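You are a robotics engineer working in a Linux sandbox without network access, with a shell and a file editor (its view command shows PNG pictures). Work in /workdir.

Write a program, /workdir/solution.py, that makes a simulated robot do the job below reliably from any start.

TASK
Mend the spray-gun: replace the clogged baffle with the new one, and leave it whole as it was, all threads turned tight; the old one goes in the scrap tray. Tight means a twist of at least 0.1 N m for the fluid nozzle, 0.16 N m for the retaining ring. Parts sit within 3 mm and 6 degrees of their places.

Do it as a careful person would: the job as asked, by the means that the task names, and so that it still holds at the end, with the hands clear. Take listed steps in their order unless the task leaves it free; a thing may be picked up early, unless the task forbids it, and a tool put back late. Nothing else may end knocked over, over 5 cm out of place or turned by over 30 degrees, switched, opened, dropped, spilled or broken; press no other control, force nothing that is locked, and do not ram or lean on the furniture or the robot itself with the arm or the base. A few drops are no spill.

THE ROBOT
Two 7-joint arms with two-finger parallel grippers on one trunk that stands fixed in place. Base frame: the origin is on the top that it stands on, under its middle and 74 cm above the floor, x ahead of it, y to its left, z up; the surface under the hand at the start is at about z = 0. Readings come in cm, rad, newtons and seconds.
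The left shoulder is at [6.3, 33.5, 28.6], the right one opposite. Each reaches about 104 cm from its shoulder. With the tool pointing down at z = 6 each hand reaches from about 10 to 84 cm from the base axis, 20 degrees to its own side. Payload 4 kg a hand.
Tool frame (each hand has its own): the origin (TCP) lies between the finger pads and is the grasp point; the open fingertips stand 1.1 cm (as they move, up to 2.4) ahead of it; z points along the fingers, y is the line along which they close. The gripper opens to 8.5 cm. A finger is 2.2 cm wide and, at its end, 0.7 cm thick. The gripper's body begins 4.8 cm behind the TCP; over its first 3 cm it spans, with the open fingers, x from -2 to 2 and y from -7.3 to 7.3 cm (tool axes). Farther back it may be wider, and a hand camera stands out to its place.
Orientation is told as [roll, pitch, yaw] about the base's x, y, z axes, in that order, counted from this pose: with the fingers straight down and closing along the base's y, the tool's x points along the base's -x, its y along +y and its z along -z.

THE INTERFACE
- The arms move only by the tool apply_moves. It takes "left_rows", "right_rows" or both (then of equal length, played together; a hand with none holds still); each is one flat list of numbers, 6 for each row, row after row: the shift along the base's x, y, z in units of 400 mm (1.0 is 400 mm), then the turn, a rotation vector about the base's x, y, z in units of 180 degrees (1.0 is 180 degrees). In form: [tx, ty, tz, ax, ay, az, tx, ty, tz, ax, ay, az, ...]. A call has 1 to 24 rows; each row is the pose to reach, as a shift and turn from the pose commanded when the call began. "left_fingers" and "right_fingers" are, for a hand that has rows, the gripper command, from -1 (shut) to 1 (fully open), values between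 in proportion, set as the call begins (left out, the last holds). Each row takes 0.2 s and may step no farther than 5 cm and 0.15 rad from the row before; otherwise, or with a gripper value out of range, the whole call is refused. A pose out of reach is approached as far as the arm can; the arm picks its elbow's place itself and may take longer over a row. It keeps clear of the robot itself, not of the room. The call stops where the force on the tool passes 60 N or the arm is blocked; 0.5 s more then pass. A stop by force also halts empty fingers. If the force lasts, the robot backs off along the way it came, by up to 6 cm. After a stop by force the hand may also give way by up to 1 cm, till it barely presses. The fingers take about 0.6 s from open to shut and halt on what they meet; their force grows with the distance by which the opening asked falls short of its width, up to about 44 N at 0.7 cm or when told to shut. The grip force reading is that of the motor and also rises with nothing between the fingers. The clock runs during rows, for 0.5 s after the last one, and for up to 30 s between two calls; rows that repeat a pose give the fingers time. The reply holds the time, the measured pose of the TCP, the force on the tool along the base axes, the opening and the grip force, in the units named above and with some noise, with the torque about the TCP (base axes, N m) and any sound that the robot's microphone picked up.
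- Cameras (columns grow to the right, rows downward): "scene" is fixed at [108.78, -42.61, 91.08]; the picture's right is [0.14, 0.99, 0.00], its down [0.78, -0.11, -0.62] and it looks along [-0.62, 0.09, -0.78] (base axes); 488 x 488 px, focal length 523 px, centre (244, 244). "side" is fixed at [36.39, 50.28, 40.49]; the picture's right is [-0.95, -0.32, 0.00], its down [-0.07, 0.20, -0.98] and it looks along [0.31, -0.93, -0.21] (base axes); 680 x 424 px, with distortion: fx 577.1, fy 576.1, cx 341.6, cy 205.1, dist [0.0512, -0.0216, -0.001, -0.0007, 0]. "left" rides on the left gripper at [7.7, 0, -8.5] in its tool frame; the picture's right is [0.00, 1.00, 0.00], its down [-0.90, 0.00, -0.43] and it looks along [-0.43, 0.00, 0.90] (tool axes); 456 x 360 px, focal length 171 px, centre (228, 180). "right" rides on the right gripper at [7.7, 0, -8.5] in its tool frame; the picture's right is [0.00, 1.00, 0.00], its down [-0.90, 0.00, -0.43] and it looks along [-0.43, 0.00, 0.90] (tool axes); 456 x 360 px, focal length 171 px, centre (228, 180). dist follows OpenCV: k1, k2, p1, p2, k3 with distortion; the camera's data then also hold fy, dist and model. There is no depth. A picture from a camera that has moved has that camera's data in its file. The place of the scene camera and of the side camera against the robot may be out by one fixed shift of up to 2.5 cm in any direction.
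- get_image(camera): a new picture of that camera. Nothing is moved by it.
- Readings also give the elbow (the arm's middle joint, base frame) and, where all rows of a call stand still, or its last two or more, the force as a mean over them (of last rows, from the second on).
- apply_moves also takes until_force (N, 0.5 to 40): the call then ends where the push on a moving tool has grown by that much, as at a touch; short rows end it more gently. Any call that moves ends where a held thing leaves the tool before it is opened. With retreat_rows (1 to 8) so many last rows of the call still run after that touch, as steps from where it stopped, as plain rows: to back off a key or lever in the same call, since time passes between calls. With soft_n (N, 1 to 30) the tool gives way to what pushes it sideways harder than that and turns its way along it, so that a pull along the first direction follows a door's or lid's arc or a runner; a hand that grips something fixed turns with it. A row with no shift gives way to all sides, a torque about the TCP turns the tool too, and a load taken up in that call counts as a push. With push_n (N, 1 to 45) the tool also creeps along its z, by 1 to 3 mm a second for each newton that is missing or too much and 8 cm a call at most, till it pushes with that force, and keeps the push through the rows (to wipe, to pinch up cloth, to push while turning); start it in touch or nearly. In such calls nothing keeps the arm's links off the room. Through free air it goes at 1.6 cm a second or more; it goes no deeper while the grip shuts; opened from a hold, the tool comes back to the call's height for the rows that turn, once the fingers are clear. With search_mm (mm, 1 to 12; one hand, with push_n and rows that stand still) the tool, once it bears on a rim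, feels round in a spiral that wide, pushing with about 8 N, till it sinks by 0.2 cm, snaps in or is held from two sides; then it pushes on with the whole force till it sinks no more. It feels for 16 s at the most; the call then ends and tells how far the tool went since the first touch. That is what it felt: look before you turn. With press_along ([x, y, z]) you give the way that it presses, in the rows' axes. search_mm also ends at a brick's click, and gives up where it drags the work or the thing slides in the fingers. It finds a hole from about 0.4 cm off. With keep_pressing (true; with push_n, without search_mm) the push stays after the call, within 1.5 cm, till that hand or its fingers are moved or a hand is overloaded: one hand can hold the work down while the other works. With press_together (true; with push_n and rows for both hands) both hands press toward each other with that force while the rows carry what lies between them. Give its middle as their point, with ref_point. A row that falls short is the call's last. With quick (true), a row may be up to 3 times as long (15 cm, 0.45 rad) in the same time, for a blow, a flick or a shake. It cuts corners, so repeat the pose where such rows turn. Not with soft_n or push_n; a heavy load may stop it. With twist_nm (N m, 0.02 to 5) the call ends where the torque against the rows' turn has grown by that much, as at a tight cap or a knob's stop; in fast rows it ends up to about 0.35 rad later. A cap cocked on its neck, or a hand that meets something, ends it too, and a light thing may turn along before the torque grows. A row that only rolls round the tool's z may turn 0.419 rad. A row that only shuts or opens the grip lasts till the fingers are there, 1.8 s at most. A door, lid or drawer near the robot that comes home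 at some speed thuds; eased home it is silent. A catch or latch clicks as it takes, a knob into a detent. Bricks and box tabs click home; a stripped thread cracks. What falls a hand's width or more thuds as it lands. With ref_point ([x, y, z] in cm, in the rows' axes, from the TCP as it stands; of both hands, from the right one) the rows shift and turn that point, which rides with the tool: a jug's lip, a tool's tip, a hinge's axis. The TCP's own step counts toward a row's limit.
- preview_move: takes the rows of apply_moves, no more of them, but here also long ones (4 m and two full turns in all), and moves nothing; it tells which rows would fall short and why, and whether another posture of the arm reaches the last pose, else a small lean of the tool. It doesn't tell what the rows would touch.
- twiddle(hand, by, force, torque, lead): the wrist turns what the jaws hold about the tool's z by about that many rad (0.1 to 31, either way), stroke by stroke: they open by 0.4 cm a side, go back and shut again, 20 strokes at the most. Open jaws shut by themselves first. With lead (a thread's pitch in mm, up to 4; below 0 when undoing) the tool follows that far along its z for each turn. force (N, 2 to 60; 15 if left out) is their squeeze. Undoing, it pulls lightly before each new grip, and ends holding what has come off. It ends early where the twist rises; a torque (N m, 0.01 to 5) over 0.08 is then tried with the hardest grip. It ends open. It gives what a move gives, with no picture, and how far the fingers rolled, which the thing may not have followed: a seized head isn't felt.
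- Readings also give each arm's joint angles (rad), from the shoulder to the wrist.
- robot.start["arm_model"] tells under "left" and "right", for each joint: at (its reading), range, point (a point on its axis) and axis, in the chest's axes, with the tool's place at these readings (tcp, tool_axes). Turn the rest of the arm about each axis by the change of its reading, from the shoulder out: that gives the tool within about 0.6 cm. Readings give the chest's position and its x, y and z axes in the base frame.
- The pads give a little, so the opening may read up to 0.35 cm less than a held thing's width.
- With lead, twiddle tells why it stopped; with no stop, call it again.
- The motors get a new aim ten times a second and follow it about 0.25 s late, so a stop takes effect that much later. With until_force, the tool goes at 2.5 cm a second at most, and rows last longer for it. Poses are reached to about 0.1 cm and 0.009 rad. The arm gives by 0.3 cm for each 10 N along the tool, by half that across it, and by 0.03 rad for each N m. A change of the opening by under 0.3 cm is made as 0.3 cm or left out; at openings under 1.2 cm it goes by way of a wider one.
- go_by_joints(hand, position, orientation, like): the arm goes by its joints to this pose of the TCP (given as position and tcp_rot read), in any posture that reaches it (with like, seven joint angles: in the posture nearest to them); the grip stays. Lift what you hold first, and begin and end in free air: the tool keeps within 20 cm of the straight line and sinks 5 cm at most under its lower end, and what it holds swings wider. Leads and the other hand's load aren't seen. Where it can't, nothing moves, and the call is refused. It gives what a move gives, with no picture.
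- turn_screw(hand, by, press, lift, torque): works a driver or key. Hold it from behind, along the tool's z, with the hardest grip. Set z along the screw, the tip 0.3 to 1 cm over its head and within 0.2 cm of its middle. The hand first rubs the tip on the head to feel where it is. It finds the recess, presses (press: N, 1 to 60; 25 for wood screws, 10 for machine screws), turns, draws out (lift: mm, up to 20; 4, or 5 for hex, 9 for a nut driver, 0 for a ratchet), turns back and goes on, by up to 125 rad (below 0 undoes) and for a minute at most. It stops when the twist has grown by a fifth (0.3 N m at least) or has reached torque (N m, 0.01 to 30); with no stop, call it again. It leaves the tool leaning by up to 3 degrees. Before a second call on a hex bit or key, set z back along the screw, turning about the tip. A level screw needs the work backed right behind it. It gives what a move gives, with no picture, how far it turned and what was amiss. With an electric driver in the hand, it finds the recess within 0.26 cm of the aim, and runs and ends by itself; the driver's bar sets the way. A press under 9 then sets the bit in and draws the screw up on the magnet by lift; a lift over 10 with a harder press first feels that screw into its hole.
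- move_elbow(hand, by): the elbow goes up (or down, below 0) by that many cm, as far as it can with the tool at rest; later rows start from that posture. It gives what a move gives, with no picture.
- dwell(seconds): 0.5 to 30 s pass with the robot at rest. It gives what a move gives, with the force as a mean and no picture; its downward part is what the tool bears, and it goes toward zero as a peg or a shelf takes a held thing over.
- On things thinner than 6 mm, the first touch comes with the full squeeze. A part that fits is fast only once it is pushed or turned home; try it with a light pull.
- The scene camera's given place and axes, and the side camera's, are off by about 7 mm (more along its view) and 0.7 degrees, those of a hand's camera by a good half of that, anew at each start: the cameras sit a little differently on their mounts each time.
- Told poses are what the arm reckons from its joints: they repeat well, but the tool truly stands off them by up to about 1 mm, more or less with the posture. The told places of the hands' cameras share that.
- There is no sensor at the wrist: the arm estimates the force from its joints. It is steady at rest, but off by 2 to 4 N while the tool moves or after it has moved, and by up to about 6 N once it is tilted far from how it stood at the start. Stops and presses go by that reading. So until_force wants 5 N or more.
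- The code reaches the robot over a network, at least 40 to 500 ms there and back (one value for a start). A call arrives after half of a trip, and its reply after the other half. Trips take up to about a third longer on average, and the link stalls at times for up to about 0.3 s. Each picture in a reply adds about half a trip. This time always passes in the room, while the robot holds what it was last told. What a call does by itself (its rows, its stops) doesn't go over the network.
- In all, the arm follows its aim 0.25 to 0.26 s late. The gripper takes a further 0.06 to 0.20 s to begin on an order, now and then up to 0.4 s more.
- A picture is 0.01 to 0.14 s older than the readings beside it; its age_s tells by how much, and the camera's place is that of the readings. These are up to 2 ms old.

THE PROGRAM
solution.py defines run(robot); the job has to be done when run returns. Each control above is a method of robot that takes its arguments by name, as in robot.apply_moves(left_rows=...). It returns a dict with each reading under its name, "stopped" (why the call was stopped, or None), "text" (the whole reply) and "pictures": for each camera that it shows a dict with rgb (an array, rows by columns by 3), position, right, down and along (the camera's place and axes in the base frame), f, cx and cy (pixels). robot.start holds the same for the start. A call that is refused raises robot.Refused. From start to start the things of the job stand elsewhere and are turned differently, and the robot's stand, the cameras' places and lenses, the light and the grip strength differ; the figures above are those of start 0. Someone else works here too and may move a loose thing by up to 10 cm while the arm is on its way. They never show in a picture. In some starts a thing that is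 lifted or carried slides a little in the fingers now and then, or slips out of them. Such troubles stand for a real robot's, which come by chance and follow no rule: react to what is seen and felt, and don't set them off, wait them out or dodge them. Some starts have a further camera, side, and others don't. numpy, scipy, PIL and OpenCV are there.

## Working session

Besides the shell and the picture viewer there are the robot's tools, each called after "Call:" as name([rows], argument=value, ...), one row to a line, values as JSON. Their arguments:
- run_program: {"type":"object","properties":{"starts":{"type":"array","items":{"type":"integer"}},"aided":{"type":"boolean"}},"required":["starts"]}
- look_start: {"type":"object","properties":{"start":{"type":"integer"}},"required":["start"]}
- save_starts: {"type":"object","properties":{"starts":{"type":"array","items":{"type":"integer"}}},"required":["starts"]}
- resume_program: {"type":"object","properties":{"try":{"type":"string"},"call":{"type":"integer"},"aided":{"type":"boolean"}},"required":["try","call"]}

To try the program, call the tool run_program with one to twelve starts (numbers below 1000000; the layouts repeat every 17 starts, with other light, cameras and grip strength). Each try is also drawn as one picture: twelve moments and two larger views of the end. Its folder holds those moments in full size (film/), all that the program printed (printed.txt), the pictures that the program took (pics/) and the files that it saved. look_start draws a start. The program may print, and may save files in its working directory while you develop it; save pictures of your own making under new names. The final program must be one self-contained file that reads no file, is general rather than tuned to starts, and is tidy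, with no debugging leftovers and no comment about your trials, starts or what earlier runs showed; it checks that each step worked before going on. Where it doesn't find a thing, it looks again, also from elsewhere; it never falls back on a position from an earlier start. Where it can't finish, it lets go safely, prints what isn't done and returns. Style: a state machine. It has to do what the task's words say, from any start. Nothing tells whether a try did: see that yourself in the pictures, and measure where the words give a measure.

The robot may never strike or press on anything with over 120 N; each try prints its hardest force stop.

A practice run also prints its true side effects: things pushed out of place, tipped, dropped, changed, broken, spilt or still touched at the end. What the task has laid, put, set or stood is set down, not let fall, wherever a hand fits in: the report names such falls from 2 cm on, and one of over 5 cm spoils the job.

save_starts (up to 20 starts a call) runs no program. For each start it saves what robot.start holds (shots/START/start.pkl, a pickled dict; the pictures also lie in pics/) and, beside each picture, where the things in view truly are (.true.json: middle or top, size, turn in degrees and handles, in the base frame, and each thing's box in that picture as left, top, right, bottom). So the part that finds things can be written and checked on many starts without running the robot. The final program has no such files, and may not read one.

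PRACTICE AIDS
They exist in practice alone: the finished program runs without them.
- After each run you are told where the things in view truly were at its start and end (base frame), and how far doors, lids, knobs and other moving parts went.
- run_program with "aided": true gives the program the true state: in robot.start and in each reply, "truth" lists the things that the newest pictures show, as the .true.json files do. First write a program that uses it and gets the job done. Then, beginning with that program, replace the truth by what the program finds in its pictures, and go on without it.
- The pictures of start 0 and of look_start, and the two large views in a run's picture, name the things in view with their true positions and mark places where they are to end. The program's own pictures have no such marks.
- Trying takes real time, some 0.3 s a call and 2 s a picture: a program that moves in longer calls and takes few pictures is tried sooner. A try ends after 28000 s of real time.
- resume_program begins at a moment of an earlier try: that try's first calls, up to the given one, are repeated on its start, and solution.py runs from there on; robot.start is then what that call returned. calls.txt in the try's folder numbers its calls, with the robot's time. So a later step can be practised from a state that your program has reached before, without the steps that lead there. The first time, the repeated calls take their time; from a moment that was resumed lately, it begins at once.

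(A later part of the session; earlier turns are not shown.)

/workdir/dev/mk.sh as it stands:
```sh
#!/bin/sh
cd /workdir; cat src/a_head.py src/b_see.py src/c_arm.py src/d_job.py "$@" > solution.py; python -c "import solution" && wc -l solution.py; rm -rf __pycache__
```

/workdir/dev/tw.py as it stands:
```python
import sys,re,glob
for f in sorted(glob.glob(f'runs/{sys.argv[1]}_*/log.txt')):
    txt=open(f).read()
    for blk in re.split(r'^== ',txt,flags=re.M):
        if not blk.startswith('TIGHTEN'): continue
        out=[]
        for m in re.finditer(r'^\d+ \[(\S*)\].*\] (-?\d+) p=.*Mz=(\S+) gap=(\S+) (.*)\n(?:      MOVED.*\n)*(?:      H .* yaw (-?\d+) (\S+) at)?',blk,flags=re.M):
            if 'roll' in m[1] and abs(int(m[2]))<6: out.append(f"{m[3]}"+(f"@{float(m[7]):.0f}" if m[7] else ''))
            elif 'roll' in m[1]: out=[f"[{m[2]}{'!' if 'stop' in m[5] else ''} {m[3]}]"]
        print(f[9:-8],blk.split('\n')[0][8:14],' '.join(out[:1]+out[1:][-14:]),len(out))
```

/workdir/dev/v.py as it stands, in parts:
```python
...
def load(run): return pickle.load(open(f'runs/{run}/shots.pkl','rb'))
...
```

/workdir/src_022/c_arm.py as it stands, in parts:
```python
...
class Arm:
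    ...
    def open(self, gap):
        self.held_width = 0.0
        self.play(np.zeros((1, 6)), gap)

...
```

```bash
cd /workdir && sed -n 420,740p src/d_job.py
```

```text
    # Looking

    def look(self):
        """A new view. It also tells how a held part sits in the fingers now."""
        part, view = self.part, self.eye.look()
        if self.arm.held_width:
            guess = view.hand @ self.hold
            slide = {self.ring: 0.2, self.cap: 0.2, self.nozzle: 0.1}.get(part, 0)
            ways = np.vstack([leeway((0.25, 0.05, slide), axes=view.hand.axes),
                              leeway((0, 0, 0), (0, 0, 8 * (part is self.cap)), guess.axes)])
            pose, score = fit(part.shape, guess, [view], ways)
            if score > 0.35:
                self.hold = view.hand.inverse() @ pose
            view = view.without([pose.carry(part.shape.points)])
        return view

    def match(self, thing, guess, views, slack):
        """The best pose of a thing within about slack of a guess, and its score."""
        roll, floor = 20 if thing.period else 0, -np.inf
        if not guess.erect:
            ways = np.vstack([leeway((0, 0, 0), (0, 0, roll), guess.axes), leeway((slack, slack, 0.05), (0, 0, 15))])
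        else:
            ways = leeway((slack, slack, 0), (0, 0, roll))
            if thing is self.nozzle and self.at_home(guess):
                floor = guess.z + 1.5
            elif thing is self.cap and self.ring.mounted:
                floor = self.ring.level + 2.6
        pose, score = fit(thing.shape, guess, views, ways, floor)
        tinted = thing.tint is None or max(view.contrast(pose.carry(thing.spot), thing.tint) for view in views) > 0.15
        return pose, score * tinted

    def expect(self, thing, view, slack):
        """See a thing close to where it should be."""
        pose, score = self.match(thing, thing.pose, [view], slack)
        if score < 0.4:
            raise Lost(thing)
        thing.pose = pose

    def notice(self, thing, views, near=None):
        """Find a thing in the views, however it has come to lie; True if it is found."""
        found, places, cue = [], [near], thing.tint
        if near is None:
            if thing in self.parts and self.part:
                homes = [self.gun.at_height(thing.level)] + [self.block.pose] * (thing is self.nozzle)
                found = [self.match(thing, home @ leaning(turn, 0), views, 0.35 * thing.radius)
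                         for home in homes for turn in (0, thing.period / 2)]
            if thing in self.parts and thing is not self.new:   # it was on the gun when the lookouts saw the board
                cue = CHANGED
            others = [box.corners for box in self.gun_boxes() + self.part_boxes(thing)]
            views = [view.without(others) for view in views]
            places = spots(views, cue, thing.radius, Box(self.board, -50, 50, -24, 30, 1, 1))
        for x, y, _ in places:
            place = np.array([x, y, self.ground(x, y) if thing in self.parts else BOARD_Z])
            found += [self.match(thing, thing.shape.resting(axes, place), views, max(0.25 * thing.radius, 0.5))
                      for axes in thing.attitudes()]
        pose, _ = best((pose, score * self.trust(thing, pose, views, cue)) for pose, score in found if score > 0.45)
        if pose:
            thing.pose, thing.mounted = pose, pose.z > HEAD_Z - 1
        return pose is not None

    def trust(self, thing, pose, views, cue):
        """How far a match is to be believed: the gun's bare top and other parts have rims that mislead."""
        trust = 0.7 ** sum(apart(pose, doubt) < 2 for doubt in self.doubted)
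        if pose.z > HEAD_Z - 1:
            return 0.4 * trust
        if cue is not CHANGED:
            return trust
        if any(box.clearance(pose.carry(thing.shape.middle)) < 0.3 for box in self.part_boxes(thing)):
            return 0.1 * trust
        return trust * np.mean(sorted(view.contrast(pose.carry(thing.spot), cue) for view in views)[-2:])

    def seek(self, thing):
        """Look for a thing from the survey's lookouts, and then from further along the board."""
        arm = self.arm
        for aside in (0, -15, 15):
            views = []
            for hand, earlier in self.lookouts[::1 if arm.wrist < 0 else -1]:
                self.travel(hand.shifted(aside * self.board.axes[:, 0]), None if arm.held_width else WIDE_OPEN)
                views.append(self.look())
                views[-1].compare(earlier)
            gun_seen = self.follow_gun(views)
            if thing in self.parts and self.tray.pose:  # a falling part may have knocked the tray
                self.notice(self.tray, views)
            if gun_seen if thing is self.seat else self.notice(thing, views):
                return
        raise Stuck(f"the {thing.name} is not to be seen")

    def follow_gun(self, views):
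        """See whether the gun has been moved, and with it all that is on it; True if it is in sight."""
        guesses = [self.gun.shifted([x, y, 0]) for x, y in product(range(-8, 9, 4), repeat=2)]
        pose, score = best_fit(PLATE, guesses, views, leeway((1.5, 1.5, 0), (0, 0, 8)))
        if score > 0.8 and (apart(pose, self.gun) > 0.7 or abs(wrap(pose.yaw - self.gun.yaw)) > 3 * DEG):
            for thing in self.parts + [self.seat]:
                if thing.mounted:
                    thing.pose = pose @ self.gun.inverse() @ thing.pose
            self.gun = pose
        return score > 0.8

    def horn_error(self):
        """Look at the head: by how much the cap is turned from how it stood."""
        self.travel(upright(self.gun.place, self.work_yaw()).at_height(21), self.ring.width + PLAY)
        view = self.look()
        for part in (self.ring, self.cap):
            self.expect(part, view, 0.2)
        return wrap(self.cap.pose.yaw - self.gun.yaw - self.cap_yaw, np.pi)

    # The room on the board

    def at_home(self, pose):
        """Whether a pose is on the gun's axis or in the block's hole."""
        return min(apart(pose, self.gun), apart(pose, self.block.pose)) < 0.5

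    def gun_boxes(self):
        return [Box(self.gun, *bounds) for bounds in GUN_BOXES]

    def plate_box(self):
        return Box(self.gun, -5.5, 12.5, -6, 6, 0, PLATE_Z - BOARD_Z)

    def part_boxes(self, without):
        return [Box(part.pose, *[-part.radius, part.radius] * 2, 0, 2 * part.shape.middle[2])
                for part in self.parts if part.pose and not part.mounted and part is not without]

    def grounds(self):
        """What a part can lie on: the board, the gun's plate, the block and the tray's floor."""
        return [Box(self.board, -36, 36, -16, 16, -10, 0), self.plate_box(),
                Box(self.block.pose, -2.5, 2.5, -2.5, 2.5, 0, BLOCK_Z - BOARD_Z),
                Box(self.tray.pose, -5.5, 5.5, -4.3, 4.3, 0, TRAY_FLOOR_Z - BOARD_Z)]

    def ground(self, x, y):
        return max((box.corners[:, 2].max() for box in self.grounds() if box.spans(x, y)), default=0.0)

    def obstacles(self):
        """What else the hand must keep off while it handles the part."""
        leaflet = Box(self.board @ Pose(18 * ACROSS, spin(-22 * DEG * AHEAD)), -60, 60, 0, 40, -5, 28)
        walls = [Box(self.tray.pose, x - dx, x + dx, y - dy, y + dy, 0, 2.5) for side in (-1, 1)
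                 for x, y, dx, dy in ((5.3 * side, 0, 0.2, 4.3), (0, 4.1 * side, 5.5, 0.2))]
        return self.gun_boxes() + self.part_boxes(self.part) + walls + [leaflet] + self.clutter

    def free_spots(self):
        """A few places on the board with room all round and in easy reach, the best first."""
        obstacles = self.obstacles() + self.grounds()[1:]

        def merit(local):
            place = self.board.carry(local)
            room = min(*(box.clearance(place) for box in obstacles), 36 - abs(local[0]), 16 - abs(local[1]), 10.0)
            return room - 0.1 * abs(np.linalg.norm((place - self.arm.shoulder)[:2]) - 48)

        chosen = []
        for local in sorted(product(range(-30, 31), range(-12, 13), [0]), key=merit, reverse=True):
            spot = self.board @ Pose(local)
            if all(apart(spot, other) > 6 for other in chosen) and self.arm.reaches(spot.at_height(TRAVEL_Z)):
                chosen.append(spot)
        return chosen[:4]

    def roomiest(self, choices):
        """Of choices, each with a cost and poses of the hand, the one in reach with the most room for its cost."""
        outline, obstacles = hand_outline(self.part.width + PLAY), self.obstacles() + self.grounds()
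        merits = {}
        for choice, (cost, *hands) in choices.items():
            points = np.vstack([hand.carry(outline) for hand in hands])
            rooms = np.array([box.clearance(points) for box in obstacles])
            cost += sum(2 + 5 * alike(hands[0], pose) for pose in self.blocked if apart(hands[0], pose) < 3)
            if all(map(self.arm.reaches, hands)) and rooms[:len(GUN_BOXES)].min() > 0:
                merits[choice] = (np.minimum(rooms, 2) + 10 * np.minimum(rooms, 0.2)).sum() - cost
        if not merits:
            raise Stuck(f"the place of the {self.part.name} is out of reach")
        return max(merits, key=merits.get)

    # Poses of the hand

    def work_yaw(self):
        """The hand's yaw at the gun: the fingers close along the gun, with the wrist near its middle."""
        middle = self.arm.middle_yaw(self.gun)
        return middle + wrap(self.gun.yaw + 90 * DEG - middle, np.pi)

    def detour(self, yaw):
        return 0.3 * abs(wrap(yaw - self.work_yaw()))

    def yaws(self, pose):
        yaws = self.work_yaw() + np.arange(24) * 15 * DEG
        return yaws[np.abs(wrap(yaws - self.arm.middle_yaw(pose))) <= Arm.SWING]

    def choose_grip(self, part):
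        """The hand's yaw and lean for taking the part, best in line with it."""
        if part.mounted:
            if part.thread and self.errand is not State.TIGHTEN:
                return self.arm.middle_yaw(part.pose) - 120 * DEG, 0
            return self.work_yaw(), 0
        choices = {}
        for yaw, lean in product(self.yaws(part.pose), LEANS):
            hand = self.hand_at(part, yaw, lean)
            if abs(wrap(hand.yaw - yaw)) <= 7.5 * DEG:
                hold = hand.inverse() @ part.pose
                cost = (self.detour(yaw) + abs(lean) + 4 * (not hold.erect)
                        + 4 * shortfall(hold) + 4 * (shortfall(hold) > part.rights))
                choices[yaw, lean] = cost, hand
        return self.roomiest(choices)

    def hand_at(self, part, yaw, lean):
        """The hand's pose for gripping a part, at the nearest yaw that suits its shape."""
        pose, axis = part.pose, part.pose.axes[:, 2]
        if abs(axis[2]) < 0.9:
            yaw += wrap(np.arctan2(axis[1], axis[0]) - yaw, np.pi)
        elif part.period:
            yaw += wrap(pose.yaw + 90 * DEG - yaw, min(part.period, 90 * DEG))
        hand, length = leaning(yaw, lean), finger_length(part.width)
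        if hand.erect and pose.erect:
            return hand.shifted(pose.carry(part.reach * UP))
        hand = hand.shifted(pose.carry(1.1 * part.shape.middle)) @ Pose((length - 0.45) * UP)
        tips = hand.carry(rectangle(-length, -1.1, 1.1, 0))[:, 2].min()
        return hand.shifted(max(pose.carry(part.shape.points)[:, 2].min() + 0.3 - tips, 0) * UP)

    def can_stand(self):
        return shortfall(self.hold) <= self.part.rights

    def hand_over(self, goal, yaw, tilt=0.0):
        """The hand's pose that rests the held part on goal."""
        hand = leaning(yaw, lean_for(self.hold, tilt))
        held = hand @ self.hold
        return hand.shifted(self.part.shape.resting(held.axes, goal.place).place - held.place)

    # Handling

    def travel(self, hand, gap=None):
        """Go to a pose in free air: upright over the top of the gun, unless it is close by."""
        arm, here = self.arm, self.arm.aim
        if apart(here, hand) > 3.5 or abs(here.z - hand.z) > 8 or not alike(here, hand):
            if here.z < CLEAR_Z:
                if not here.erect:
                    arm.move(arm.drawn_in(here.shifted(4 * UP)))
                arm.move(arm.drawn_in(upright(here.place, here.yaw).at_height(TRAVEL_Z)))
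            arm.raise_elbow()
            if hand.z < CLEAR_Z:
                arm.move(arm.drawn_in(upright(hand.place, hand.yaw).at_height(TRAVEL_Z)), gap)
                arm.raise_elbow()
        (self.descend if hand.z < CLEAR_Z else arm.move)(arm.drawn_in(hand), gap)
        arm.raise_elbow()

    def descend(self, hand, gap=None):
        """Go down to a pose, ready to stop. Where something is in the way, note it and go back."""
        arm, start = self.arm, self.arm.aim
        if not arm.go(hand, gap, step=0.8, until_force=11) and np.linalg.norm(arm.pose.place - hand.place) > 0.35:
            self.blocked.append(hand)
            arm.move(start)
            raise Blocked

    def wind(self, angle, spare=0.0, **options):
        """Turn the gripped part along its thread, with a new grip whenever the wrist runs out.

        spare is how much of the wrist's range must be left at the end.
        """
        arm, part, sense, left = self.arm, self.part, np.sign(angle), abs(angle)
        while left > 1e-3:
            room = Arm.SWING - sense * arm.wrist
            if room < min(left + spare, 100 * DEG):
                sixth = 60 * DEG
                back = sixth * min(np.ceil((left + spare - room) / sixth), (2 * Arm.SWING - room + 10 * DEG) // sixth)
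                arm.open(part.width + PLAY)
                if not (arm.roll(-sense * back) and arm.close(part.width)):
                    raise Lost
                continue
            stroke, before = sense * min(left, room), arm.wrist
            ended = arm.roll(stroke, stroke / TURN * part.pitch, **options)
            turned = stroke if ended else arm.wrist - before
            part.undone += turned
            part.pose = (part.pose @ leaning(turned, 0)).at_height(part.level)
            left = left - abs(stroke) if ended else 0

    def comes_off(self):
        """Pull lightly on the gripped part; if it holds, go back."""
        start, z = self.arm.aim, self.arm.pose.z
        self.arm.go(start.at_height(z + 1.0), step=0.1, until_force=9)
        if self.arm.pose.z > z + 0.6:
            return True
        self.arm.go(start.at_height(z))
        return False

    def insert(self, goal, yaw, entry):
        """Lower the part to goal past the height entry, feeling for the way where it meets a rim."""
        arm, hand = self.arm, self.hand_over(goal, yaw)
        clear = hand.shifted((entry - goal.z + 0.6) * UP)
        height = clear.z
        for peck in PECKS:
            aim = hand @ Pose(peck)
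            arm.move(aim.at_height(height))
            arm.touch(aim.shifted(-0.7 * UP))
            if arm.pose.z < hand.z + 0.35:
                return True
            height = arm.pose.z + 0.5
        arm.move(clear)
        return False

    def set_down(self, spot, yaw, tilt):
        hand = self.hand_over(spot, yaw, tilt)
        self.descend(hand.shifted(1.2 * UP))
        for _ in range(3):
            self.arm.touch(hand.shifted(-0.8 * UP))
            if self.arm.pose.z < hand.z + 0.4:
                break
        self.let_go(spot.z)

    def let_go(self, z):
        """Open the fingers and see that the part stands there, with its foot at height z."""
        arm, part = self.arm, self.part
        pose = arm.pose @ self.hold
        part.pose = upright(pose.place, pose.yaw).at_height(z)
        arm.open(part.width + PLAY)
        if not (pose.erect and arm.pose.erect):     # it may have come to rest any way up
            raise Lost
        self.expect(part, self.look(), 0.25)


def run(robot):
    Job(robot).run()
```

```bash
cd /workdir && cat dev/wrap.py; ls runs/022_start105; sed -n 1,5p runs/022_start105/calls.txt; wc -l runs/022_start10*/calls.txt
```

```text
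# ---- development logging (not part of the final program)
import pickle, time, traceback
Pose.tilt=property(lambda s:np.arccos(np.clip(s.axes[2,2],-1,1)))
class Spy:
    def __init__(self, robot):
        self.r=robot; self.start=robot.start; self.Refused=robot.Refused
        self.log=open('log.txt','w'); self.n=0; self.truth={}; self.shots=[]; self.job=None; self.state=''
        self.note(robot.start)
    def p(self,*a): print(*a,file=self.log)
    def note(self,reply):
        j=self.job
        for t in reply.get('truth') or []:
            o=self.truth.get(t['name']); self.truth[t['name']]=t
            if 'centre' not in t: continue
            if j and j.arm and j.arm.held_width and j.part and t['name']==j.part.name:
                if 'right_position' in reply:
                    h=Pose(reply['right_position'],Rotation.from_euler('xyz',reply['right_tcp_rot']).as_matrix())
                    self.p('      H',t['name'],h.inverse().carry(t['centre']).round(2),'tilt',t['tilt'],'yaw',round(wrap(t['yaw']-h.yaw/DEG,360)),t['yaw'],'at',t['centre'][:2],t['foot_top_z'])
            elif o and (np.abs(np.array(o['centre'])-t['centre']).max()>0.15 or abs(wrap(o['yaw']-t['yaw'],360))>1.5 or abs(o['tilt']-t['tilt'])>1):
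                self.p('      MOVED',t['name'],o['centre'],o['yaw'],'->',t['centre'],t['yaw'],'tilt',t['tilt'])
    def apply_moves(self,**k):
        r=self.r.apply_moves(**k); self.n+=1
        side='right' if 'right_rows' in k else 'left'; rows=k[side+'_rows']
        extra=[l[:90] for l in r['text'].split('\n') if not l.startswith(('left_','right_','chest','time_s','truth','right joints','left joints','hardest'))]
        who='/'.join(f.name for f in traceback.extract_stack()[-6:-2] if f.name not in('run','go','w'))
        self.p(f"{self.n} [{who}] t={r['time_s']} d={(np.array(rows[-6:-3])*40).round(2)} {rows[-1]*180:.0f} p={r[side+'_position']} e={(np.array(r[side+'_tcp_rot'])/DEG).round(1)} F={r[side+'_contact_force']} Mz={r[side+'_moment'][2]} gap={r[side+'_finger_gap']} sw={self.sw(r)} q7={r[side+'_joint angles'][6]}",*extra)
        self.note(r); return r
    def sw(self,r):
        a=self.job.eyes['right'].arm; h=Pose(r['right_position'],Rotation.from_euler('xyz',r['right_tcp_rot']).as_matrix())
        l=unit(a.stretch(h)); e=r['right_elbow']-a.shoulder; n=unit(np.cross(l,UP))
        return round(np.arctan2(e@n,e@np.cross(n,l))/DEG)
    def move_elbow(self,**k):
        r=self.r.move_elbow(**k); self.n+=1; self.p(self.n,'elbow',f'sw={self.sw(r)}',r['right_position'],r['time_s'],r['text'].split('\n')[-1][:80] if 'leant' in r['text'] else ''); return r
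    def get_image(self,camera):
        r=self.r.get_image(camera=camera); self.n+=1; self.p(self.n,'pic',len(self.shots),camera); self.note(r)
        j=self.job
        self.shots.append(dict(tag=self.state,cam=camera,pic=r['pictures'][camera],truth=dict(self.truth),fits=[],gap=j.arm.gap if j.arm else 0))
        return r
def run(robot):
    global fit
    np.set_printoptions(suppress=True,precision=2,linewidth=200)
    spy=Spy(robot); job=spy.job=Job(spy); t0=time.time(); trail=[]
    names={id(v):k for k,v in globals().items() if isinstance(v,Shape)}
    fit0=fit; last=[None]; plates=[]
    def fit(shape,guess,views,*a,**k):
        pose,score=fit0(shape,guess,views,*a,**k); last[0]=(pose,score)
        if shape is PLATE: plates.append(score)
        for v in views:
            if hasattr(v,'shot') and len(views)<3: v.shot['fits'].append((names.get(id(shape)),pose.place,pose.axes,score))
        return pose,score
    reg=Eye.register
    def register(self,view):
        reg(self,view)
        if not hasattr(view,'shot'): view.shot=spy.shots[-1]
        view.shot.update(camera=(view.camera.place,view.camera.axes),hand=(view.hand.place,view.hand.axes))
    Eye.register=register
    cal=Eye.calibrate
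    def calibrate(self,*a):
        r=cal(self,*a); e=self.told_mount.inverse()@self.mount
        spy.p('   CAL',r,e.place,Rotation.from_matrix(e.axes).as_rotvec()/DEG,self.told_mount.place,self.told_shift); return r
    Eye.calibrate=calibrate
    def hook(name,after):
        f=getattr(job,name)
        def w(*a,**k):
            try: r=f(*a,**k)
            except Lost: after(False,*a); raise
            after(True if r is None else r,*a); return r
        setattr(job,name,w)
    def vs(thing):
        t=spy.truth.get(thing.name)
        return f"true {t['centre']} yaw {t['yaw']} tilt {t['tilt']}" if t else ''
    def s_after(r,thing,view,*a):
        pose,score=last[0]
        spy.p('   SIGHT',thing.name,r,f'score {score:.2f}',pose.carry(thing.shape.middle),f'yaw {pose.yaw/DEG:.1f} tilt {pose.tilt/DEG:.0f}','tint',np.array([view.contrast(pose.carry(thing.shape.points),t) for t in (BLUE,GREEN,RED,BRASS,DARK)]),vs(thing))
    hook('expect',s_after)
    cands=[]
    hook('match',lambda r,*a: cands.append(r))
    n0=job.notice
    def notice(thing,views,near=None):
        cands.clear(); t=time.time()
        world={k:(v.pose.place,v.pose.axes,v.mounted) for k,v in vars(job).items() if isinstance(v,Thing) and v.pose and k not in('part','missing')}
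        spy.shots[-1].setdefault('notice',[]).append(dict(thing=thing.name,n=len(views),near=near,world=world,gun=(job.gun.place,job.gun.axes),board=(job.board.place,job.board.axes)))
        r=n0(thing,views,near); top=[]
        for p,sc in sorted(cands,key=lambda c:-c[1]):
            if all(np.linalg.norm(p.place-q.place)>1 for q,_ in top): top.append((p,sc))
        spy.p('   NOTICE',thing.name,r,thing.pose and (thing.pose.carry(thing.shape.middle),thing.pose.axes[:,2]),vs(thing),f'{time.time()-t:.0f}s')
        spy.p('      CANDS',*[f'{sc:.2f}@{p.carry(thing.shape.middle).round(1)}/{p.tilt/DEG:.0f}' for p,sc in top[:4]])
        return r
    job.notice=notice
    hook('look',lambda r: r and job.arm.held_width and spy.p('   HOLD mid',job.hold.carry(job.part.shape.middle),f'lean {job.hold.lean/DEG:.0f} yaw {job.hold.yaw/DEG:.1f} score {last[0][1]:.2f}'))
    hook('follow_gun',lambda r,v: spy.p('   GUN',r,job.gun.place,round(job.gun.yaw/DEG,1),round(max(plates[-25:]),2)))
    for s in State:
        if s is State.DONE: continue
        def w(f=getattr(job,s.name.lower()),s=s):
            spy.state=f"{s.name} {job.part.name if job.part else ''}"; spy.p('==',spy.state)
            trail.append('|' if s is State.NEXT_STEP else s.name[:3].lower()+('' if s.name in('GRIP','LIFT') else str(spy.n))); return f()
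        setattr(job,s.name.lower(),w)
    try:
        if 'prepare' in globals(): prepare(job,spy)
        job.run()
    except Exception: spy.p(traceback.format_exc()); print(traceback.format_exc()[-160:])
    finally:
        print(' '.join(t for t in trail if t not in('gri','lif')),f'real {time.time()-t0:.0f}')
        if spy.truth:
            for c in ('right','scene'): spy.get_image(c)
            print({k[:9]:(t['centre'],t['yaw'],t['tilt']) for k,t in spy.truth.items() if k in('fluid nozzle','clogged baffle','new baffle')})
        pickle.dump(spy.shots,open('shots.pkl','wb')); spy.log.close()
calls.txt
film
film.png
pics
printed.txt
solution.py
1 0.1 s get_image
2 0.3 s get_image
3 0.6 s get_image
4 11.2 s apply_moves
5 13.4 s apply_moves
  288 runs/022_start100/calls.txt
  287 runs/022_start101/calls.txt
  297 runs/022_start102/calls.txt
  289 runs/022_start103/calls.txt
  295 runs/022_start104/calls.txt
  315 runs/022_start105/calls.txt
  381 runs/022_start106/calls.txt
  331 runs/022_start107/calls.txt
  291 runs/022_start108/calls.txt
  312 runs/022_start109/calls.txt
 3086 total
```

```bash
cd /workdir && dev/mk.sh dev/wrap.py && df -h /workdir | tail -1 && free -g | head -2
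```

```text
1457 solution.py
/dev/vda        252G  5.6G   76G   7% /
               total        used        free      shared  buff/cache   available
Mem:               3           0           3           0           0           3
```

Call:
run_program(starts=[105,106,102,104], aided=true)

```text
start 105: the program ran to its end; ended at 574 s after 296 calls; force stops 0; side effects: none; picture: runs/023_start105/film.png
truly, at the start (base frame, cm): new baffle middle [72.6, -37.0, 1.7], turned -102.0 degrees; air cap middle [54.1, -37.1, 16.8], turned 135.0 degrees; retaining ring middle [54.1, -37.1, 14.7], turned 135.0 degrees; gun scrap top [72.4, -53.1, 1.6], turned 67.0 degrees; leaflet middle [32.8, -53.9, 13.3], turned 136.0 degrees; clamped spray gun middle [51.2, -34.2, 7.7], turned 135.0 degrees; spray gun work board middle [55.5, -33.6, 1.3], turned 135.0 degrees
truly, at the end (base frame, cm): new baffle middle [54.1, -37.2, 14.7], turned -89.0 degrees; air cap middle [54.1, -37.3, 16.8], turned 134.0 degrees; retaining ring middle [54.1, -37.2, 14.7], turned 122.0 degrees; clogged baffle middle [72.5, -53.3, 2.1], turned 75.0 degrees; gun scrap top [72.4, -53.1, 1.6], turned 67.0 degrees; clamped spray gun middle [51.2, -34.3, 7.7], turned 135.0 degrees; spray gun work board middle [55.5, -33.6, 1.3], turned 135.0 degrees; leaflet middle [32.8, -53.9, 13.3], turned 136.0 degrees; scrap tray middle [72.4, -53.1, 2.5], turned 67.0 degrees
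Done: the new baffle is in, both threads are tight and the old baffle is in the tray.
fin0 sur4 | uns30 par45 | par61 | uns77 res100 | scr117 | mou135 | mou152 | tig165 | mou220 | mou235 | ali243 | tig250 | ins289 real 1055
{'new baffl': ([54.1, -37.2, 14.7], -89.0, 0), 'fluid noz': ([54.1, -37.2, 15.4], 112.0, 0), 'clogged b': ([72.5, -53.3, 2.1], 75.0, 0)}

start 106: the program ran to its end; ended at 592 s after 290 calls; force stops 0; side effects: none; picture: runs/023_start106/film.png
truly, at the start (base frame, cm): new baffle middle [64.4, -45.4, 1.7], turned -156.0 degrees; air cap middle [54.1, -37.1, 16.8], turned 135.0 degrees; retaining ring middle [54.1, -37.1, 14.7], turned 135.0 degrees; gun scrap top [74.1, -51.0, 1.6], turned -143.0 degrees; leaflet middle [36.7, -55.7, 13.3], turned 132.0 degrees; clamped spray gun middle [51.2, -34.2, 7.7], turned 135.0 degrees
truly, at the end (base frame, cm): new baffle middle [54.2, -37.1, 14.7], turned 177.0 degrees; air cap middle [54.3, -37.1, 16.8], turned 134.0 degrees; retaining ring middle [54.2, -37.1, 14.7], turned 120.0 degrees; clogged baffle middle [74.4, -51.1, 2.1], turned -150.0 degrees; gun scrap top [74.2, -51.0, 1.6], turned -143.0 degrees; clamped spray gun middle [51.3, -34.2, 7.7], turned 135.0 degrees; spray gun work board middle [55.6, -33.6, 1.3], turned 135.0 degrees; leaflet middle [36.7, -55.7, 13.3], turned 132.0 degrees; scrap tray middle [74.2, -51.0, 2.5], turned -143.0 degrees
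Done: the new baffle is in, both threads are tight and the old baffle is in the tray.
fin0 sur4 | uns29 par44 | par60 | uns76 res99 | scr116 | mou135 | mou151 | tig164 | mou219 | mou234 | ali242 | tig249 | ins283 real 1101
{'new baffl': ([54.2, -37.1, 14.7], 177.0, 0), 'fluid noz': ([54.2, -37.1, 15.4], 110.0, 0), 'clogged b': ([74.4, -51.1, 2.1], -150.0, 0)}

start 102: the program ran to its end; ended at 674 s after 293 calls; force stops 0; side effects: none; picture: runs/023_start102/film.png
truly, at the start (base frame, cm): new baffle middle [66.9, -32.8, 1.7], turned -32.0 degrees; air cap middle [54.1, -37.1, 16.8], turned 135.0 degrees; retaining ring middle [54.1, -37.1, 14.7], turned 135.0 degrees; gun scrap top [70.3, -51.6, 1.6], turned 164.0 degrees; leaflet middle [41.7, -63.9, 13.3], turned 135.0 degrees
truly, at the end (base frame, cm): new baffle middle [54.0, -37.2, 14.7], turned -53.0 degrees; air cap middle [53.9, -37.3, 16.8], turned 135.0 degrees; retaining ring middle [53.9, -37.2, 14.7], turned 124.0 degrees; clogged baffle middle [70.5, -51.5, 2.1], turned 165.0 degrees; gun scrap top [70.3, -51.6, 1.6], turned 164.0 degrees; clamped spray gun middle [51.0, -34.3, 7.7], turned 135.0 degrees; spray gun work board middle [55.5, -33.6, 1.3], turned 135.0 degrees; scrap tray middle [70.3, -51.6, 2.5], turned 164.0 degrees; leaflet middle [41.7, -63.9, 13.3], turned 135.0 degrees
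Done: the new baffle is in, both threads are tight and the old baffle is in the tray.
fin0 sur4 | uns33 par48 | par64 | uns80 res103 | scr120 | mou138 | mou154 | tig167 | mou222 | mou237 | ali245 | tig252 | ins286 real 1153
{'new baffl': ([54.0, -37.2, 14.7], -53.0, 0), 'fluid noz': ([53.9, -37.2, 15.4], 111.0, 0), 'clogged b': ([70.5, -51.5, 2.1], 165.0, 0)}

start 104: the program ran to its end; ended at 566 s after 290 calls; force stops 0; side effects: none; picture: runs/023_start104/film.png
truly, at the start (base frame, cm): new baffle middle [66.1, -33.9, 1.7], turned 16.0 degrees; air cap middle [54.1, -37.1, 16.8], turned 135.0 degrees; retaining ring middle [54.1, -37.1, 14.7], turned 135.0 degrees; gun scrap top [67.9, -57.2, 1.6], turned 135.0 degrees; leaflet middle [39.3, -61.3, 13.3], turned 140.0 degrees; clamped spray gun middle [51.2, -34.2, 7.7], turned 135.0 degrees; spray gun work board middle [55.5, -33.6, 1.3], turned 135.0 degrees
truly, at the end (base frame, cm): new baffle middle [54.2, -37.1, 14.7], turned 15.0 degrees; air cap middle [54.2, -37.1, 16.8], turned 134.0 degrees; retaining ring middle [54.2, -37.1, 14.7], turned 123.0 degrees; clogged baffle middle [68.2, -57.4, 2.1], turned 135.0 degrees; gun scrap top [67.9, -57.2, 1.6], turned 135.0 degrees; clamped spray gun middle [51.3, -34.2, 7.7], turned 135.0 degrees; spray gun work board middle [55.6, -33.5, 1.3], turned 135.0 degrees; leaflet middle [39.3, -61.3, 13.3], turned 140.0 degrees; scrap tray middle [67.9, -57.2, 2.5], turned 135.0 degrees
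Done: the new baffle is in, both threads are tight and the old baffle is in the tray.
fin0 sur4 | uns29 par44 | par60 | uns77 res100 | scr117 | mou135 | mou151 | tig165 | mou217 | mou232 | ali240 | tig248 | ins283 real 1039
{'new baffl': ([54.2, -37.1, 14.7], 15.0, 0), 'fluid noz': ([54.2, -37.1, 15.4], 119.0, 0), 'clogged b': ([68.2, -57.4, 2.1], 135.0, 0)}
```

```bash
cd /workdir && python dev/tw.py 023; awk '/== TIGHTEN fluid/,/== NEXT/' runs/023_start105/log.txt | cut -c1-230 | head -130
```

```text
start102 fluid  [60 -0.13] -0.01@154 -0.03@150 -0.05@147 -0.09@143 -0.06@140 -0.03@136 0.0@133 0.0@130 0.04@127 0.06@123 0.13@120 0.2@117 0.3@114 0.38@111 18
start102 retain [60 -0.05] -0.12@150 -0.06@147 0.04@144 0.1@140 0.11@137 0.18@133 0.21@130 0.27@127 0.56@124 10
start104 fluid  [60 0.04] 0.07@161 0.02@157 0.01@154 0.0@150 0.0@147 0.04@143 -0.06@140 0.09@136 0.04@133 0.03@130 0.09@127 0.15@123 0.27@121 0.36@119 15
start104 retain [60 0.03] 0.04@150 0.02@146 0.02@143 0.06@139 0.06@136 0.13@133 0.18@129 0.28@126 0.47@123 0.61@123 11
start105 fluid  [60 -0.25] -0.17@153 -0.17@150 -0.21@146 -0.15@143 -0.05@139 -0.02@136 0.04@133 -0.1@130 0.2@127 0.0@124 0.03@121 0.32@119 0.12@115 0.41@112 18
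start105 retain [60 -0.11] 0.03@149 0.18@145 0.2@142 0.21@138 0.12@135 0.08@132 -0.02@128 0.04@125 0.43@122 0.28@122 0.14@122 0.16@122 0.36@122 0.73@122 15
start106 fluid  [60 0.05] 0.04@152 0.01@149 -0.01@145 -0.04@141 -0.08@138 -0.05@134 -0.03@131 0.08@128 0.05@124 0.16@121 0.18@118 0.19@115 0.34@113 0.38@110 18
start106 retain [60 0.16] 0.28@145 0.3@141 0.35@138 0.23@135 0.22@131 0.22@128 0.3@124 0.36@121 1.2@120 10
== TIGHTEN fluid nozzle
166 [tighten/touch] t=352.4 d=[ 0.   0.  -0.2] -0 p=[54.11, -37.23, 18.2] e=[   0.2    0.1 -133.1] F=[-0.5, 2.0, 5.1] Mz=0.01 gap=1.68 sw=2 q7=0.887
      H fluid nozzle [-0.09 -0.1  -2.4 ] tilt 0 yaw -91 136.0 at [54.1, -37.1] [13.7, 17.9]
167 [tighten/wind/roll] t=355.9 d=[ 0.    0.   -0.06] -201 p=[54.17, -37.2, 18.16] e=[ 0.2 -0.4 25.4] F=[-1.7, 2.0, 4.0] Mz=-0.07 gap=1.65 sw=-56 q7=-1.852
      H fluid nozzle [-0.04  0.11 -2.46] tilt 0 yaw -89 -64.0 at [54.1, -37.1] [13.6, 17.8]
168 [tighten/wind/open] t=357.5 d=[0. 0. 0.] 0 p=[54.18, -37.21, 18.16] e=[ 0.2 -0.4 25.4] F=[-0.2, 1.3, 0.7] Mz=-0.07 gap=3.23 sw=-56 q7=-1.852
169 [tighten/wind/roll] t=360.5 d=[0. 0. 0.] 180 p=[54.23, -37.25, 17.94] e=[   0.4    0.1 -154.5] F=[-1.1, 0.7, 0.7] Mz=-0.21 gap=3.23 sw=40 q7=-0.042
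170 [tighten/wind/close] t=361.7 d=[0. 0. 0.] 0 p=[54.09, -37.2, 17.9] e=[   0.2    0.  -154.5] F=[-3.2, 2.3, 1.1] Mz=-0.16 gap=1.65 sw=40 q7=-0.04
171 [tighten/wind/roll] t=364.4 d=[ 0.    0.   -0.04] -159 p=[54.2, -37.16, 17.91] e=[ 0.  -0.3 46.7] F=[-0.7, 2.1, 0.4] Mz=0.14 gap=1.65 sw=-41 q7=-1.637
      H fluid nozzle [ 0.03  0.04 -2.21] tilt 0 yaw 90 137.0 at [54.2, -37.1] [13.6, 17.8]
172 [tighten/comes_off] t=366.6 d=[0.   0.   0.95] -0 p=[54.21, -37.16, 17.91] e=[ 0.1 -0.2 46.7] F=[-1.0, 1.4, 0.4] Mz=0.12 gap=1.65 sw=-41 q7=-1.641 stopped in row 8 (right hand): the force on the tool changed by as much as was 
      H fluid nozzle [-0.04  0.12 -2.21] tilt 0 yaw 90 137.0 at [54.1, -37.1] [13.6, 17.8]
173 [tighten/comes_off] t=367.4 d=[-0.1  -0.08  0.  ] 0 p=[54.21, -37.16, 17.92] e=[ 0.1 -0.1 46.8] F=[2.2, 3.9, 0.1] Mz=0.08 gap=1.65 sw=-41 q7=-1.641
      H fluid nozzle [-0.04  0.12 -2.22] tilt 0 yaw 90 137.0 at [54.1, -37.1] [13.6, 17.8]
174 [tighten/wind/open] t=368.9 d=[0. 0. 0.] 0 p=[54.21, -37.17, 17.91] e=[ 0.1 -0.1 46.7] F=[-1.0, 1.2, 0.4] Mz=0.11 gap=3.23 sw=-41 q7=-1.641
175 [tighten/wind/roll] t=372.9 d=[0. 0. 0.] 240 p=[54.07, -37.31, 17.92] e=[  0.3   0.5 -72.9] F=[-0.4, 1.8, 0.9] Mz=-0.08 gap=3.23 sw=55 q7=1.234
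176 [tighten/wind/close] t=374.1 d=[0. 0. 0.] 0 p=[54.18, -37.26, 17.96] e=[  0.5   0.5 -73. ] F=[1.5, 0.9, 1.0] Mz=-0.13 gap=1.65 sw=56 q7=1.234
177 [tighten/wind/roll] t=378.3 d=[ 0.    0.   -0.07] -261 p=[54.23, -37.21, 17.95] e=[ 0.  -0.1 25.2] F=[0.7, 1.7, 2.1] Mz=0.03 gap=1.65 sw=-56 q7=-1.862
      H fluid nozzle [-0.07  0.15 -2.35] tilt 0 yaw -150 -125.0 at [54.1, -37.1] [13.5, 17.7]
178 [tighten/wind/open] t=379.3 d=[0. 0. 0.] 0 p=[54.07, -37.35, 17.84] e=[ 0.1  0.4 25.5] F=[0.0, 0.7, 1.3] Mz=-0.02 gap=3.23 sw=-56 q7=-1.859
179 [tighten/wind/roll] t=384.0 d=[0. 0. 0.] 300 p=[54.06, -37.36, 17.84] e=[  0.3   0.6 -34.3] F=[-0.2, 1.7, -0.3] Mz=-0.05 gap=3.23 sw=67 q7=1.817
180 [tighten/wind/close] t=385.6 d=[0. 0. 0.] 0 p=[54.17, -37.16, 17.85] e=[  0.5   0.6 -34.3] F=[3.0, 3.2, 1.1] Mz=-0.14 gap=1.65 sw=67 q7=1.815
181 [tighten/wind/roll] t=390.4 d=[ 0.    0.   -0.08] -300 p=[54.16, -37.25, 17.85] e=[ 0.2  0.1 25.2] F=[1.3, 3.6, 1.9] Mz=-0.03 gap=1.65 sw=-54 q7=-1.881
      H fluid nozzle [ 0.01  0.15 -2.35] tilt 0 yaw -90 -65.0 at [54.1, -37.1] [13.4, 17.6]
182 [tighten/wind/open] t=391.4 d=[0. 0. 0.] 0 p=[54.07, -37.34, 17.73] e=[ 0.2  0.1 25.1] F=[-0.6, 2.1, 0.5] Mz=-0.04 gap=3.23 sw=-54 q7=-1.88
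183 [tighten/wind/roll] t=396.3 d=[0. 0. 0.] 300 p=[54.04, -37.32, 17.77] e=[  0.5   0.4 -34.6] F=[-0.1, 1.3, 1.4] Mz=0.01 gap=3.23 sw=62 q7=1.848
184 [tighten/wind/close] t=397.5 d=[0. 0. 0.] 0 p=[54.16, -37.15, 17.79] e=[  0.3   0.  -34.6] F=[1.3, 2.7, 1.3] Mz=-0.01 gap=1.65 sw=62 q7=1.843
185 [tighten/wind/roll] t=402.3 d=[ 0.    0.   -0.08] -300 p=[54.13, -37.24, 17.78] e=[ 0.2 -0.2 25.5] F=[0.2, 2.8, 2.1] Mz=-0.13 gap=1.65 sw=-59 q7=-1.824
      H fluid nozzle [-0.02  0.04 -2.28] tilt 0 yaw -29 -4.0 at [54.1, -37.2] [13.4, 17.6]
186 [tighten/wind/open] t=403.3 d=[0. 0. 0.] 0 p=[54.04, -37.37, 17.67] e=[ 0.2  0.3 25.5] F=[-0.9, 0.9, 1.4] Mz=-0.17 gap=3.23 sw=-59 q7=-1.827
187 [tighten/wind/roll] t=407.0 d=[0. 0. 0.] 240 p=[54.09, -37.34, 17.67] e=[  0.4   0.4 -94. ] F=[-0.7, 1.8, 0.0] Mz=-0.07 gap=3.23 sw=57 q7=0.846
      MOVED new baffle [54.1, -37.1, 14.7] -103.0 -> [54.1, -37.1, 14.7] -100.0 tilt 0
188 [tighten/wind/close] t=408.2 d=[0. 0. 0.] 0 p=[54.11, -37.3, 17.74] e=[  0.5   0.4 -94.1] F=[0.0, 2.0, -0.1] Mz=-0.1 gap=1.65 sw=57 q7=0.845
189 [tighten/wind/roll] t=411.2 d=[ 0.    0.   -0.05] -189 p=[54.16, -37.13, 17.76] e=[-0.3 -0.2 76.5] F=[-3.6, 2.6, 1.2] Mz=-0.11 gap=1.65 sw=-51 q7=-1.002
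      H fluid nozzle [-0.09  0.05 -2.36] tilt 0 yaw 91 167.0 at [54.1, -37.2] [13.3, 17.5]
190 [tighten/wind/open] t=412.4 d=[0. 0. 0.] 0 p=[54.13, -37.33, 17.66] e=[ 0.   0.5 77. ] F=[-1.4, 1.3, 0.6] Mz=0.01 gap=3.23 sw=-52 q7=-1.0
191 [tighten/wind/roll] t=413.7 d=[0. 0. 0.] 60 p=[54.03, -37.29, 17.65] e=[  0.3   0.1 137.2] F=[-1.1, 1.6, 0.2] Mz=-0.25 gap=3.23 sw=-17 q7=-0.377
      MOVED new baffle [54.1, -37.2, 14.7] -100.0 -> [54.1, -37.2, 14.7] -86.0 tilt 0
192 [tighten/wind/close] t=414.9 d=[0. 0. 0.] 0 p=[54.15, -37.25, 17.72] e=[  0.    0.2 137.1] F=[0.5, 2.2, 0.4] Mz=-0.21 gap=1.65 sw=-17 q7=-0.377
193 [tighten/wind/roll] t=415.7 d=[ 0.  0. -0.] -4 p=[54.15, -37.25, 17.72] e=[  0.    0.2 133.5] F=[0.5, 4.0, -0.1] Mz=-0.19 gap=1.65 sw=-18 q7=-0.431
      H fluid nozzle [ 0.08  0.   -2.32] tilt 0 yaw 30 163.0 at [54.1, -37.2] [13.3, 17.5]
194 [tighten/wind/roll] t=416.5 d=[ 0.  0. -0.] -4 p=[54.14, -37.25, 17.71] e=[ -0.1   0.2 129.9] F=[1.2, 3.6, 1.0] Mz=-0.15 gap=1.65 sw=-18 q7=-0.485
      H fluid nozzle [ 0.07  0.   -2.31] tilt 0 yaw 30 160.0 at [54.1, -37.2] [13.3, 17.5]
195 [tighten/wind/roll] t=417.3 d=[ 0.  0. -0.] -4 p=[54.14, -37.25, 17.71] e=[ -0.1   0.2 126.4] F=[0.9, 3.2, 0.9] Mz=-0.15 gap=1.65 sw=-19 q7=-0.538
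      H fluid nozzle [ 0.07  0.01 -2.31] tilt 0 yaw 30 156.0 at [54.1, -37.2] [13.3, 17.5]
196 [tighten/wind/roll] t=418.1 d=[ 0.  0. -0.] -4 p=[54.14, -37.25, 17.71] e=[ -0.1   0.2 123.1] F=[0.7, 4.7, 1.5] Mz=-0.17 gap=1.65 sw=-19 q7=-0.588
      H fluid nozzle [ 0.07  0.01 -2.31] tilt 0 yaw 30 153.0 at [54.1, -37.2] [13.3, 17.5]
197 [tighten/wind/roll] t=418.9 d=[ 0.  0. -0.] -4 p=[54.14, -37.26, 17.71] e=[ -0.1   0.2 119.6] F=[0.7, 3.5, 1.3] Mz=-0.17 gap=1.65 sw=-20 q7=-0.641
      H fluid nozzle [ 0.08  0.01 -2.31] tilt 0 yaw 30 150.0 at [54.1, -37.2] [13.3, 17.5]
198 [tighten/wind/roll] t=419.7 d=[ 0.  0. -0.] -4 p=[54.13, -37.26, 17.71] e=[ -0.2   0.3 116. ] F=[1.7, 2.9, 1.8] Mz=-0.21 gap=1.65 sw=-20 q7=-0.695
      MOVED new baffle [54.1, -37.2, 14.7] -85.0 -> [54.1, -37.2, 14.7] -88.0 tilt 0
      H fluid nozzle [ 0.08  0.01 -2.31] tilt 0 yaw 30 146.0 at [54.1, -37.2] [13.3, 17.5]
199 [tighten/wind/roll] t=420.5 d=[ 0.  0. -0.] -4 p=[54.14, -37.26, 17.71] e=[ -0.2   0.2 112.5] F=[1.6, 3.8, 0.4] Mz=-0.15 gap=1.65 sw=-21 q7=-0.747
      H fluid nozzle [ 0.08  0.02 -2.31] tilt 0 yaw 31 143.0 at [54.1, -37.2] [13.3, 17.5]
200 [tighten/wind/roll] t=421.3 d=[ 0.  0. -0.] -4 p=[54.14, -37.26, 17.71] e=[  0.    0.1 109.2] F=[-0.4, 3.6, 0.8] Mz=-0.05 gap=1.65 sw=-21 q7=-0.798
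      H fluid nozzle [ 0.07  0.02 -2.31] tilt 0 yaw 30 139.0 at [54.1, -37.2] [13.3, 17.5]
201 [tighten/wind/roll] t=422.1 d=[ 0.  0. -0.] -4 p=[54.14, -37.26, 17.71] e=[ -0.1   0.2 105.5] F=[0.4, 3.1, 1.5] Mz=-0.02 gap=1.65 sw=-22 q7=-0.855
      H fluid nozzle [ 0.08  0.03 -2.31] tilt 0 yaw 31 136.0 at [54.1, -37.2] [13.3, 17.5]
202 [tighten/wind/roll] t=422.9 d=[ 0.  0. -0.] -4 p=[54.14, -37.26, 17.71] e=[  0.    0.1 102.4] F=[0.1, 2.8, 1.9] Mz=0.04 gap=1.68 sw=-23 q7=-0.902
      H fluid nozzle [ 0.07  0.03 -2.31] tilt 0 yaw 31 133.0 at [54.1, -37.2] [13.3, 17.5]
203 [tighten/wind/roll] t=423.7 d=[ 0.  0. -0.] -4 p=[54.13, -37.27, 17.71] e=[-0.2  0.2 98.8] F=[0.6, 2.5, 0.4] Mz=-0.1 gap=1.68 sw=-23 q7=-0.955
      H fluid nozzle [ 0.08  0.03 -2.31] tilt 0 yaw 31 130.0 at [54.1, -37.2] [13.3, 17.5]
204 [tighten/wind/roll] t=424.5 d=[ 0.  0. -0.] -4 p=[54.14, -37.27, 17.71] e=[ 0.   0.1 95.8] F=[1.3, 2.9, 1.0] Mz=0.2 gap=1.68 sw=-24 q7=-1.002
      H fluid nozzle [ 0.08  0.03 -2.31] tilt 0 yaw 31 127.0 at [54.1, -37.2] [13.3, 17.5]
205 [tighten/wind/roll] t=425.3 d=[ 0.  0. -0.] -4 p=[54.13, -37.27, 17.71] e=[-0.1  0.1 92.2] F=[1.9, 2.2, 1.1] Mz=0.0 gap=1.68 sw=-24 q7=-1.054
      H fluid nozzle [ 0.08  0.03 -2.31] tilt 0 yaw 32 124.0 at [54.1, -37.2] [13.3, 17.5]
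206 [tighten/wind/roll] t=426.1 d=[ 0.  0. -0.] -4 p=[54.13, -37.27, 17.71] e=[-0.1  0.1 88.5] F=[1.7, 3.1, 2.3] Mz=0.03 gap=1.68 sw=-25 q7=-1.108
      H fluid nozzle [ 0.07  0.04 -2.31] tilt 0 yaw 33 121.0 at [54.1, -37.2] [13.3, 17.5]
207 [tighten/wind/roll] t=426.9 d=[ 0.  0. -0.] -4 p=[54.13, -37.26, 17.71] e=[-0.1  0.3 85.5] F=[2.2, 1.9, 1.3] Mz=0.32 gap=1.72 sw=-25 q7=-1.159
      H fluid nozzle [ 0.07  0.04 -2.31] tilt 0 yaw 34 119.0 at [54.1, -37.2] [13.3, 17.5]
208 [tighten/wind/roll] t=427.8 d=[ 0.  0. -0.] -4 p=[54.13, -37.27, 17.71] e=[ 0.   0.1 81.7] F=[0.5, 4.2, 3.2] Mz=0.12 gap=1.72 sw=-26 q7=-1.213
      H fluid nozzle [ 0.07  0.04 -2.31] tilt 0 yaw 33 115.0 at [54.1, -37.2] [13.3, 17.5]
209 [tighten/wind/roll] t=428.8 d=[ 0.  0. -0.] -4 p=[54.13, -37.27, 17.71] e=[ 0.   0.1 78.2] F=[0.2, 2.7, 6.6] Mz=0.41 gap=1.72 sw=-27 q7=-1.265
      H fluid nozzle [ 0.07  0.04 -2.31] tilt 0 yaw 34 112.0 at [54.1, -37.2] [13.3, 17.5]
210 [tighten/let_go/open] t=430.0 d=[0. 0. 0.] 0 p=[54.05, -37.34, 17.65] e=[ 0.1  0.2 77.4] F=[-0.4, 1.9, -0.3] Mz=-0.13 gap=3.23 sw=-27 q7=-1.276
211 pic 39 right
   SIGHT fluid nozzle True score 1.97 [ 54.15 -37.19  15.39] yaw 171.4 tilt 0 tint [ 0.16  0.51  0.15 -0.06  0.5 ] true [54.1, -37.2, 15.4] yaw 112.0 tilt 0
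== NEXT_STEP fluid nozzle
```

```bash
cd /workdir && sed -n 150,250p runs/022_start105/calls.txt | awk '{printf "%s:%.1f%s ", $1, $2-p, ($4=="apply_moves"?"":"("$4")"); p=$2}'; echo; echo; sed -n 150,230p runs/023_start105/calls.txt | awk '{printf "%s:%.1f%s ", $1, $2-p, ($4=="apply_moves"?"":"("$4")"); p=$2}'
```

```text
150:340.4(get_image) 151:1.4 152:1.8 153:1.8 154:2.4 155:0.1(get_image) 156:1.0 157:3.0 158:1.0 159:0.1(get_image) 160:1.2 161:0.1(get_image) 162:2.6 163:0.1(get_image) 164:1.3 165:0.8 166:3.5 167:1.2 168:3.0 169:1.2 170:2.7 171:2.0 172:0.8 173:1.0 174:3.8 175:1.2 176:4.1 177:1.2 178:4.8 179:1.6 180:4.9 181:1.0 182:4.9 183:1.2 184:4.8 185:1.0 186:3.8 187:1.2 188:3.5 189:1.0 190:1.3 191:1.2 192:0.8 193:0.8 194:0.8 195:0.8 196:0.8 197:0.8 198:0.8 199:0.8 200:0.8 201:0.8 202:0.8 203:0.8 204:0.8 205:0.8 206:0.8 207:0.8 208:0.8 209:0.8 210:0.8 211:0.8 212:0.8 213:0.8 214:0.8 215:0.8 216:0.8 217:0.8 218:0.8 219:0.8 220:0.8 221:0.8 222:0.8 223:1.2 224:1.3 225:1.2 226:1.2 227:0.8 228:0.8 229:0.8 230:0.8 231:0.8 232:1.0 233:0.1(get_image) 234:1.2 235:5.4 236:6.5 237:0.1(get_image) 238:2.6 239:0.1(get_image) 240:1.4 241:1.8 242:1.8 243:1.7 244:0.1(get_image) 245:1.3 246:3.6 247:1.0 248:0.1(get_image) 249:1.5 250:2.4 

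150:333.4 151:1.2 152:1.8 153:2.0 154:2.0 155:0.1(get_image) 156:1.2 157:2.9 158:1.0 159:0.1(get_image) 160:1.2 161:0.1(get_image) 162:2.5 163:0.1(get_image) 164:1.0 165:1.0 166:0.8 167:3.5 168:1.6 169:3.0 170:1.2 171:2.7 172:2.2 173:0.8 174:1.5 175:4.0 176:1.2 177:4.2 178:1.0 179:4.7 180:1.6 181:4.8 182:1.0 183:4.9 184:1.2 185:4.8 186:1.0 187:3.7 188:1.2 189:3.0 190:1.2 191:1.3 192:1.2 193:0.8 194:0.8 195:0.8 196:0.8 197:0.8 198:0.8 199:0.8 200:0.8 201:0.8 202:0.8 203:0.8 204:0.8 205:0.8 206:0.8 207:0.8 208:0.9 209:1.0 210:1.2 211:0.1(get_image) 212:1.3 213:1.4(move_elbow) 214:5.2 215:6.5 216:0.1(get_image) 217:2.6 218:0.1(get_image) 219:1.7 220:1.8 221:1.8 222:1.6 223:0.1(get_image) 224:1.0 225:3.6 226:1.4 227:0.1(get_image) 228:1.4 229:2.4 230:6.7 
```

```bash
cd /workdir && ls runs/022_start105/pics | head -5; cat runs/022_start105/pics/$(ls runs/022_start105/pics | grep json | sed -n 8p); echo; cat > /tmp/yw.py <<'E'
import sys,glob,json,numpy as np
for r in sys.argv[1:]:
    print(r)
    out=[]
    for f in sorted(glob.glob(f'runs/{r}/pics/*right.json')):
        d=json.load(open(f)); rt=np.array(d['right']); p=np.array(d['position'])
        yaw=np.degrees(np.arctan2(-rt[0],rt[1]))
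        c,s=np.cos(np.radians(yaw)),np.sin(np.radians(yaw))
        t=p+7.7*np.array([c,s,0])-[0,0,8.5]
        out.append(f"{f.split('/')[-1][:3]} yaw {yaw:7.1f} tcp {t.round(1)}")
    print('\n'.join(out[15:42]))
E
python /tmp/yw.py 022_start105 > /tmp/a.txt; python /tmp/yw.py 023_start105 > /tmp/b.txt; paste /tmp/a.txt /tmp/b.txt | column -t -s$'\t'
```

```text
000_left.json
000_left.png
000_right.json
000_right.png
000_scene.json
{"position": [46.89, -41.67, 40.32], "right": [-0.656, 0.7547, 0.0024], "down": [0.6839, 0.5932, 0.4248], "along": [0.3192, 0.2803, -0.9053], "f": 170.9, "cx": 228.0, "cy": 180.0, "age_s": 0.049}bash: column: command not found
```

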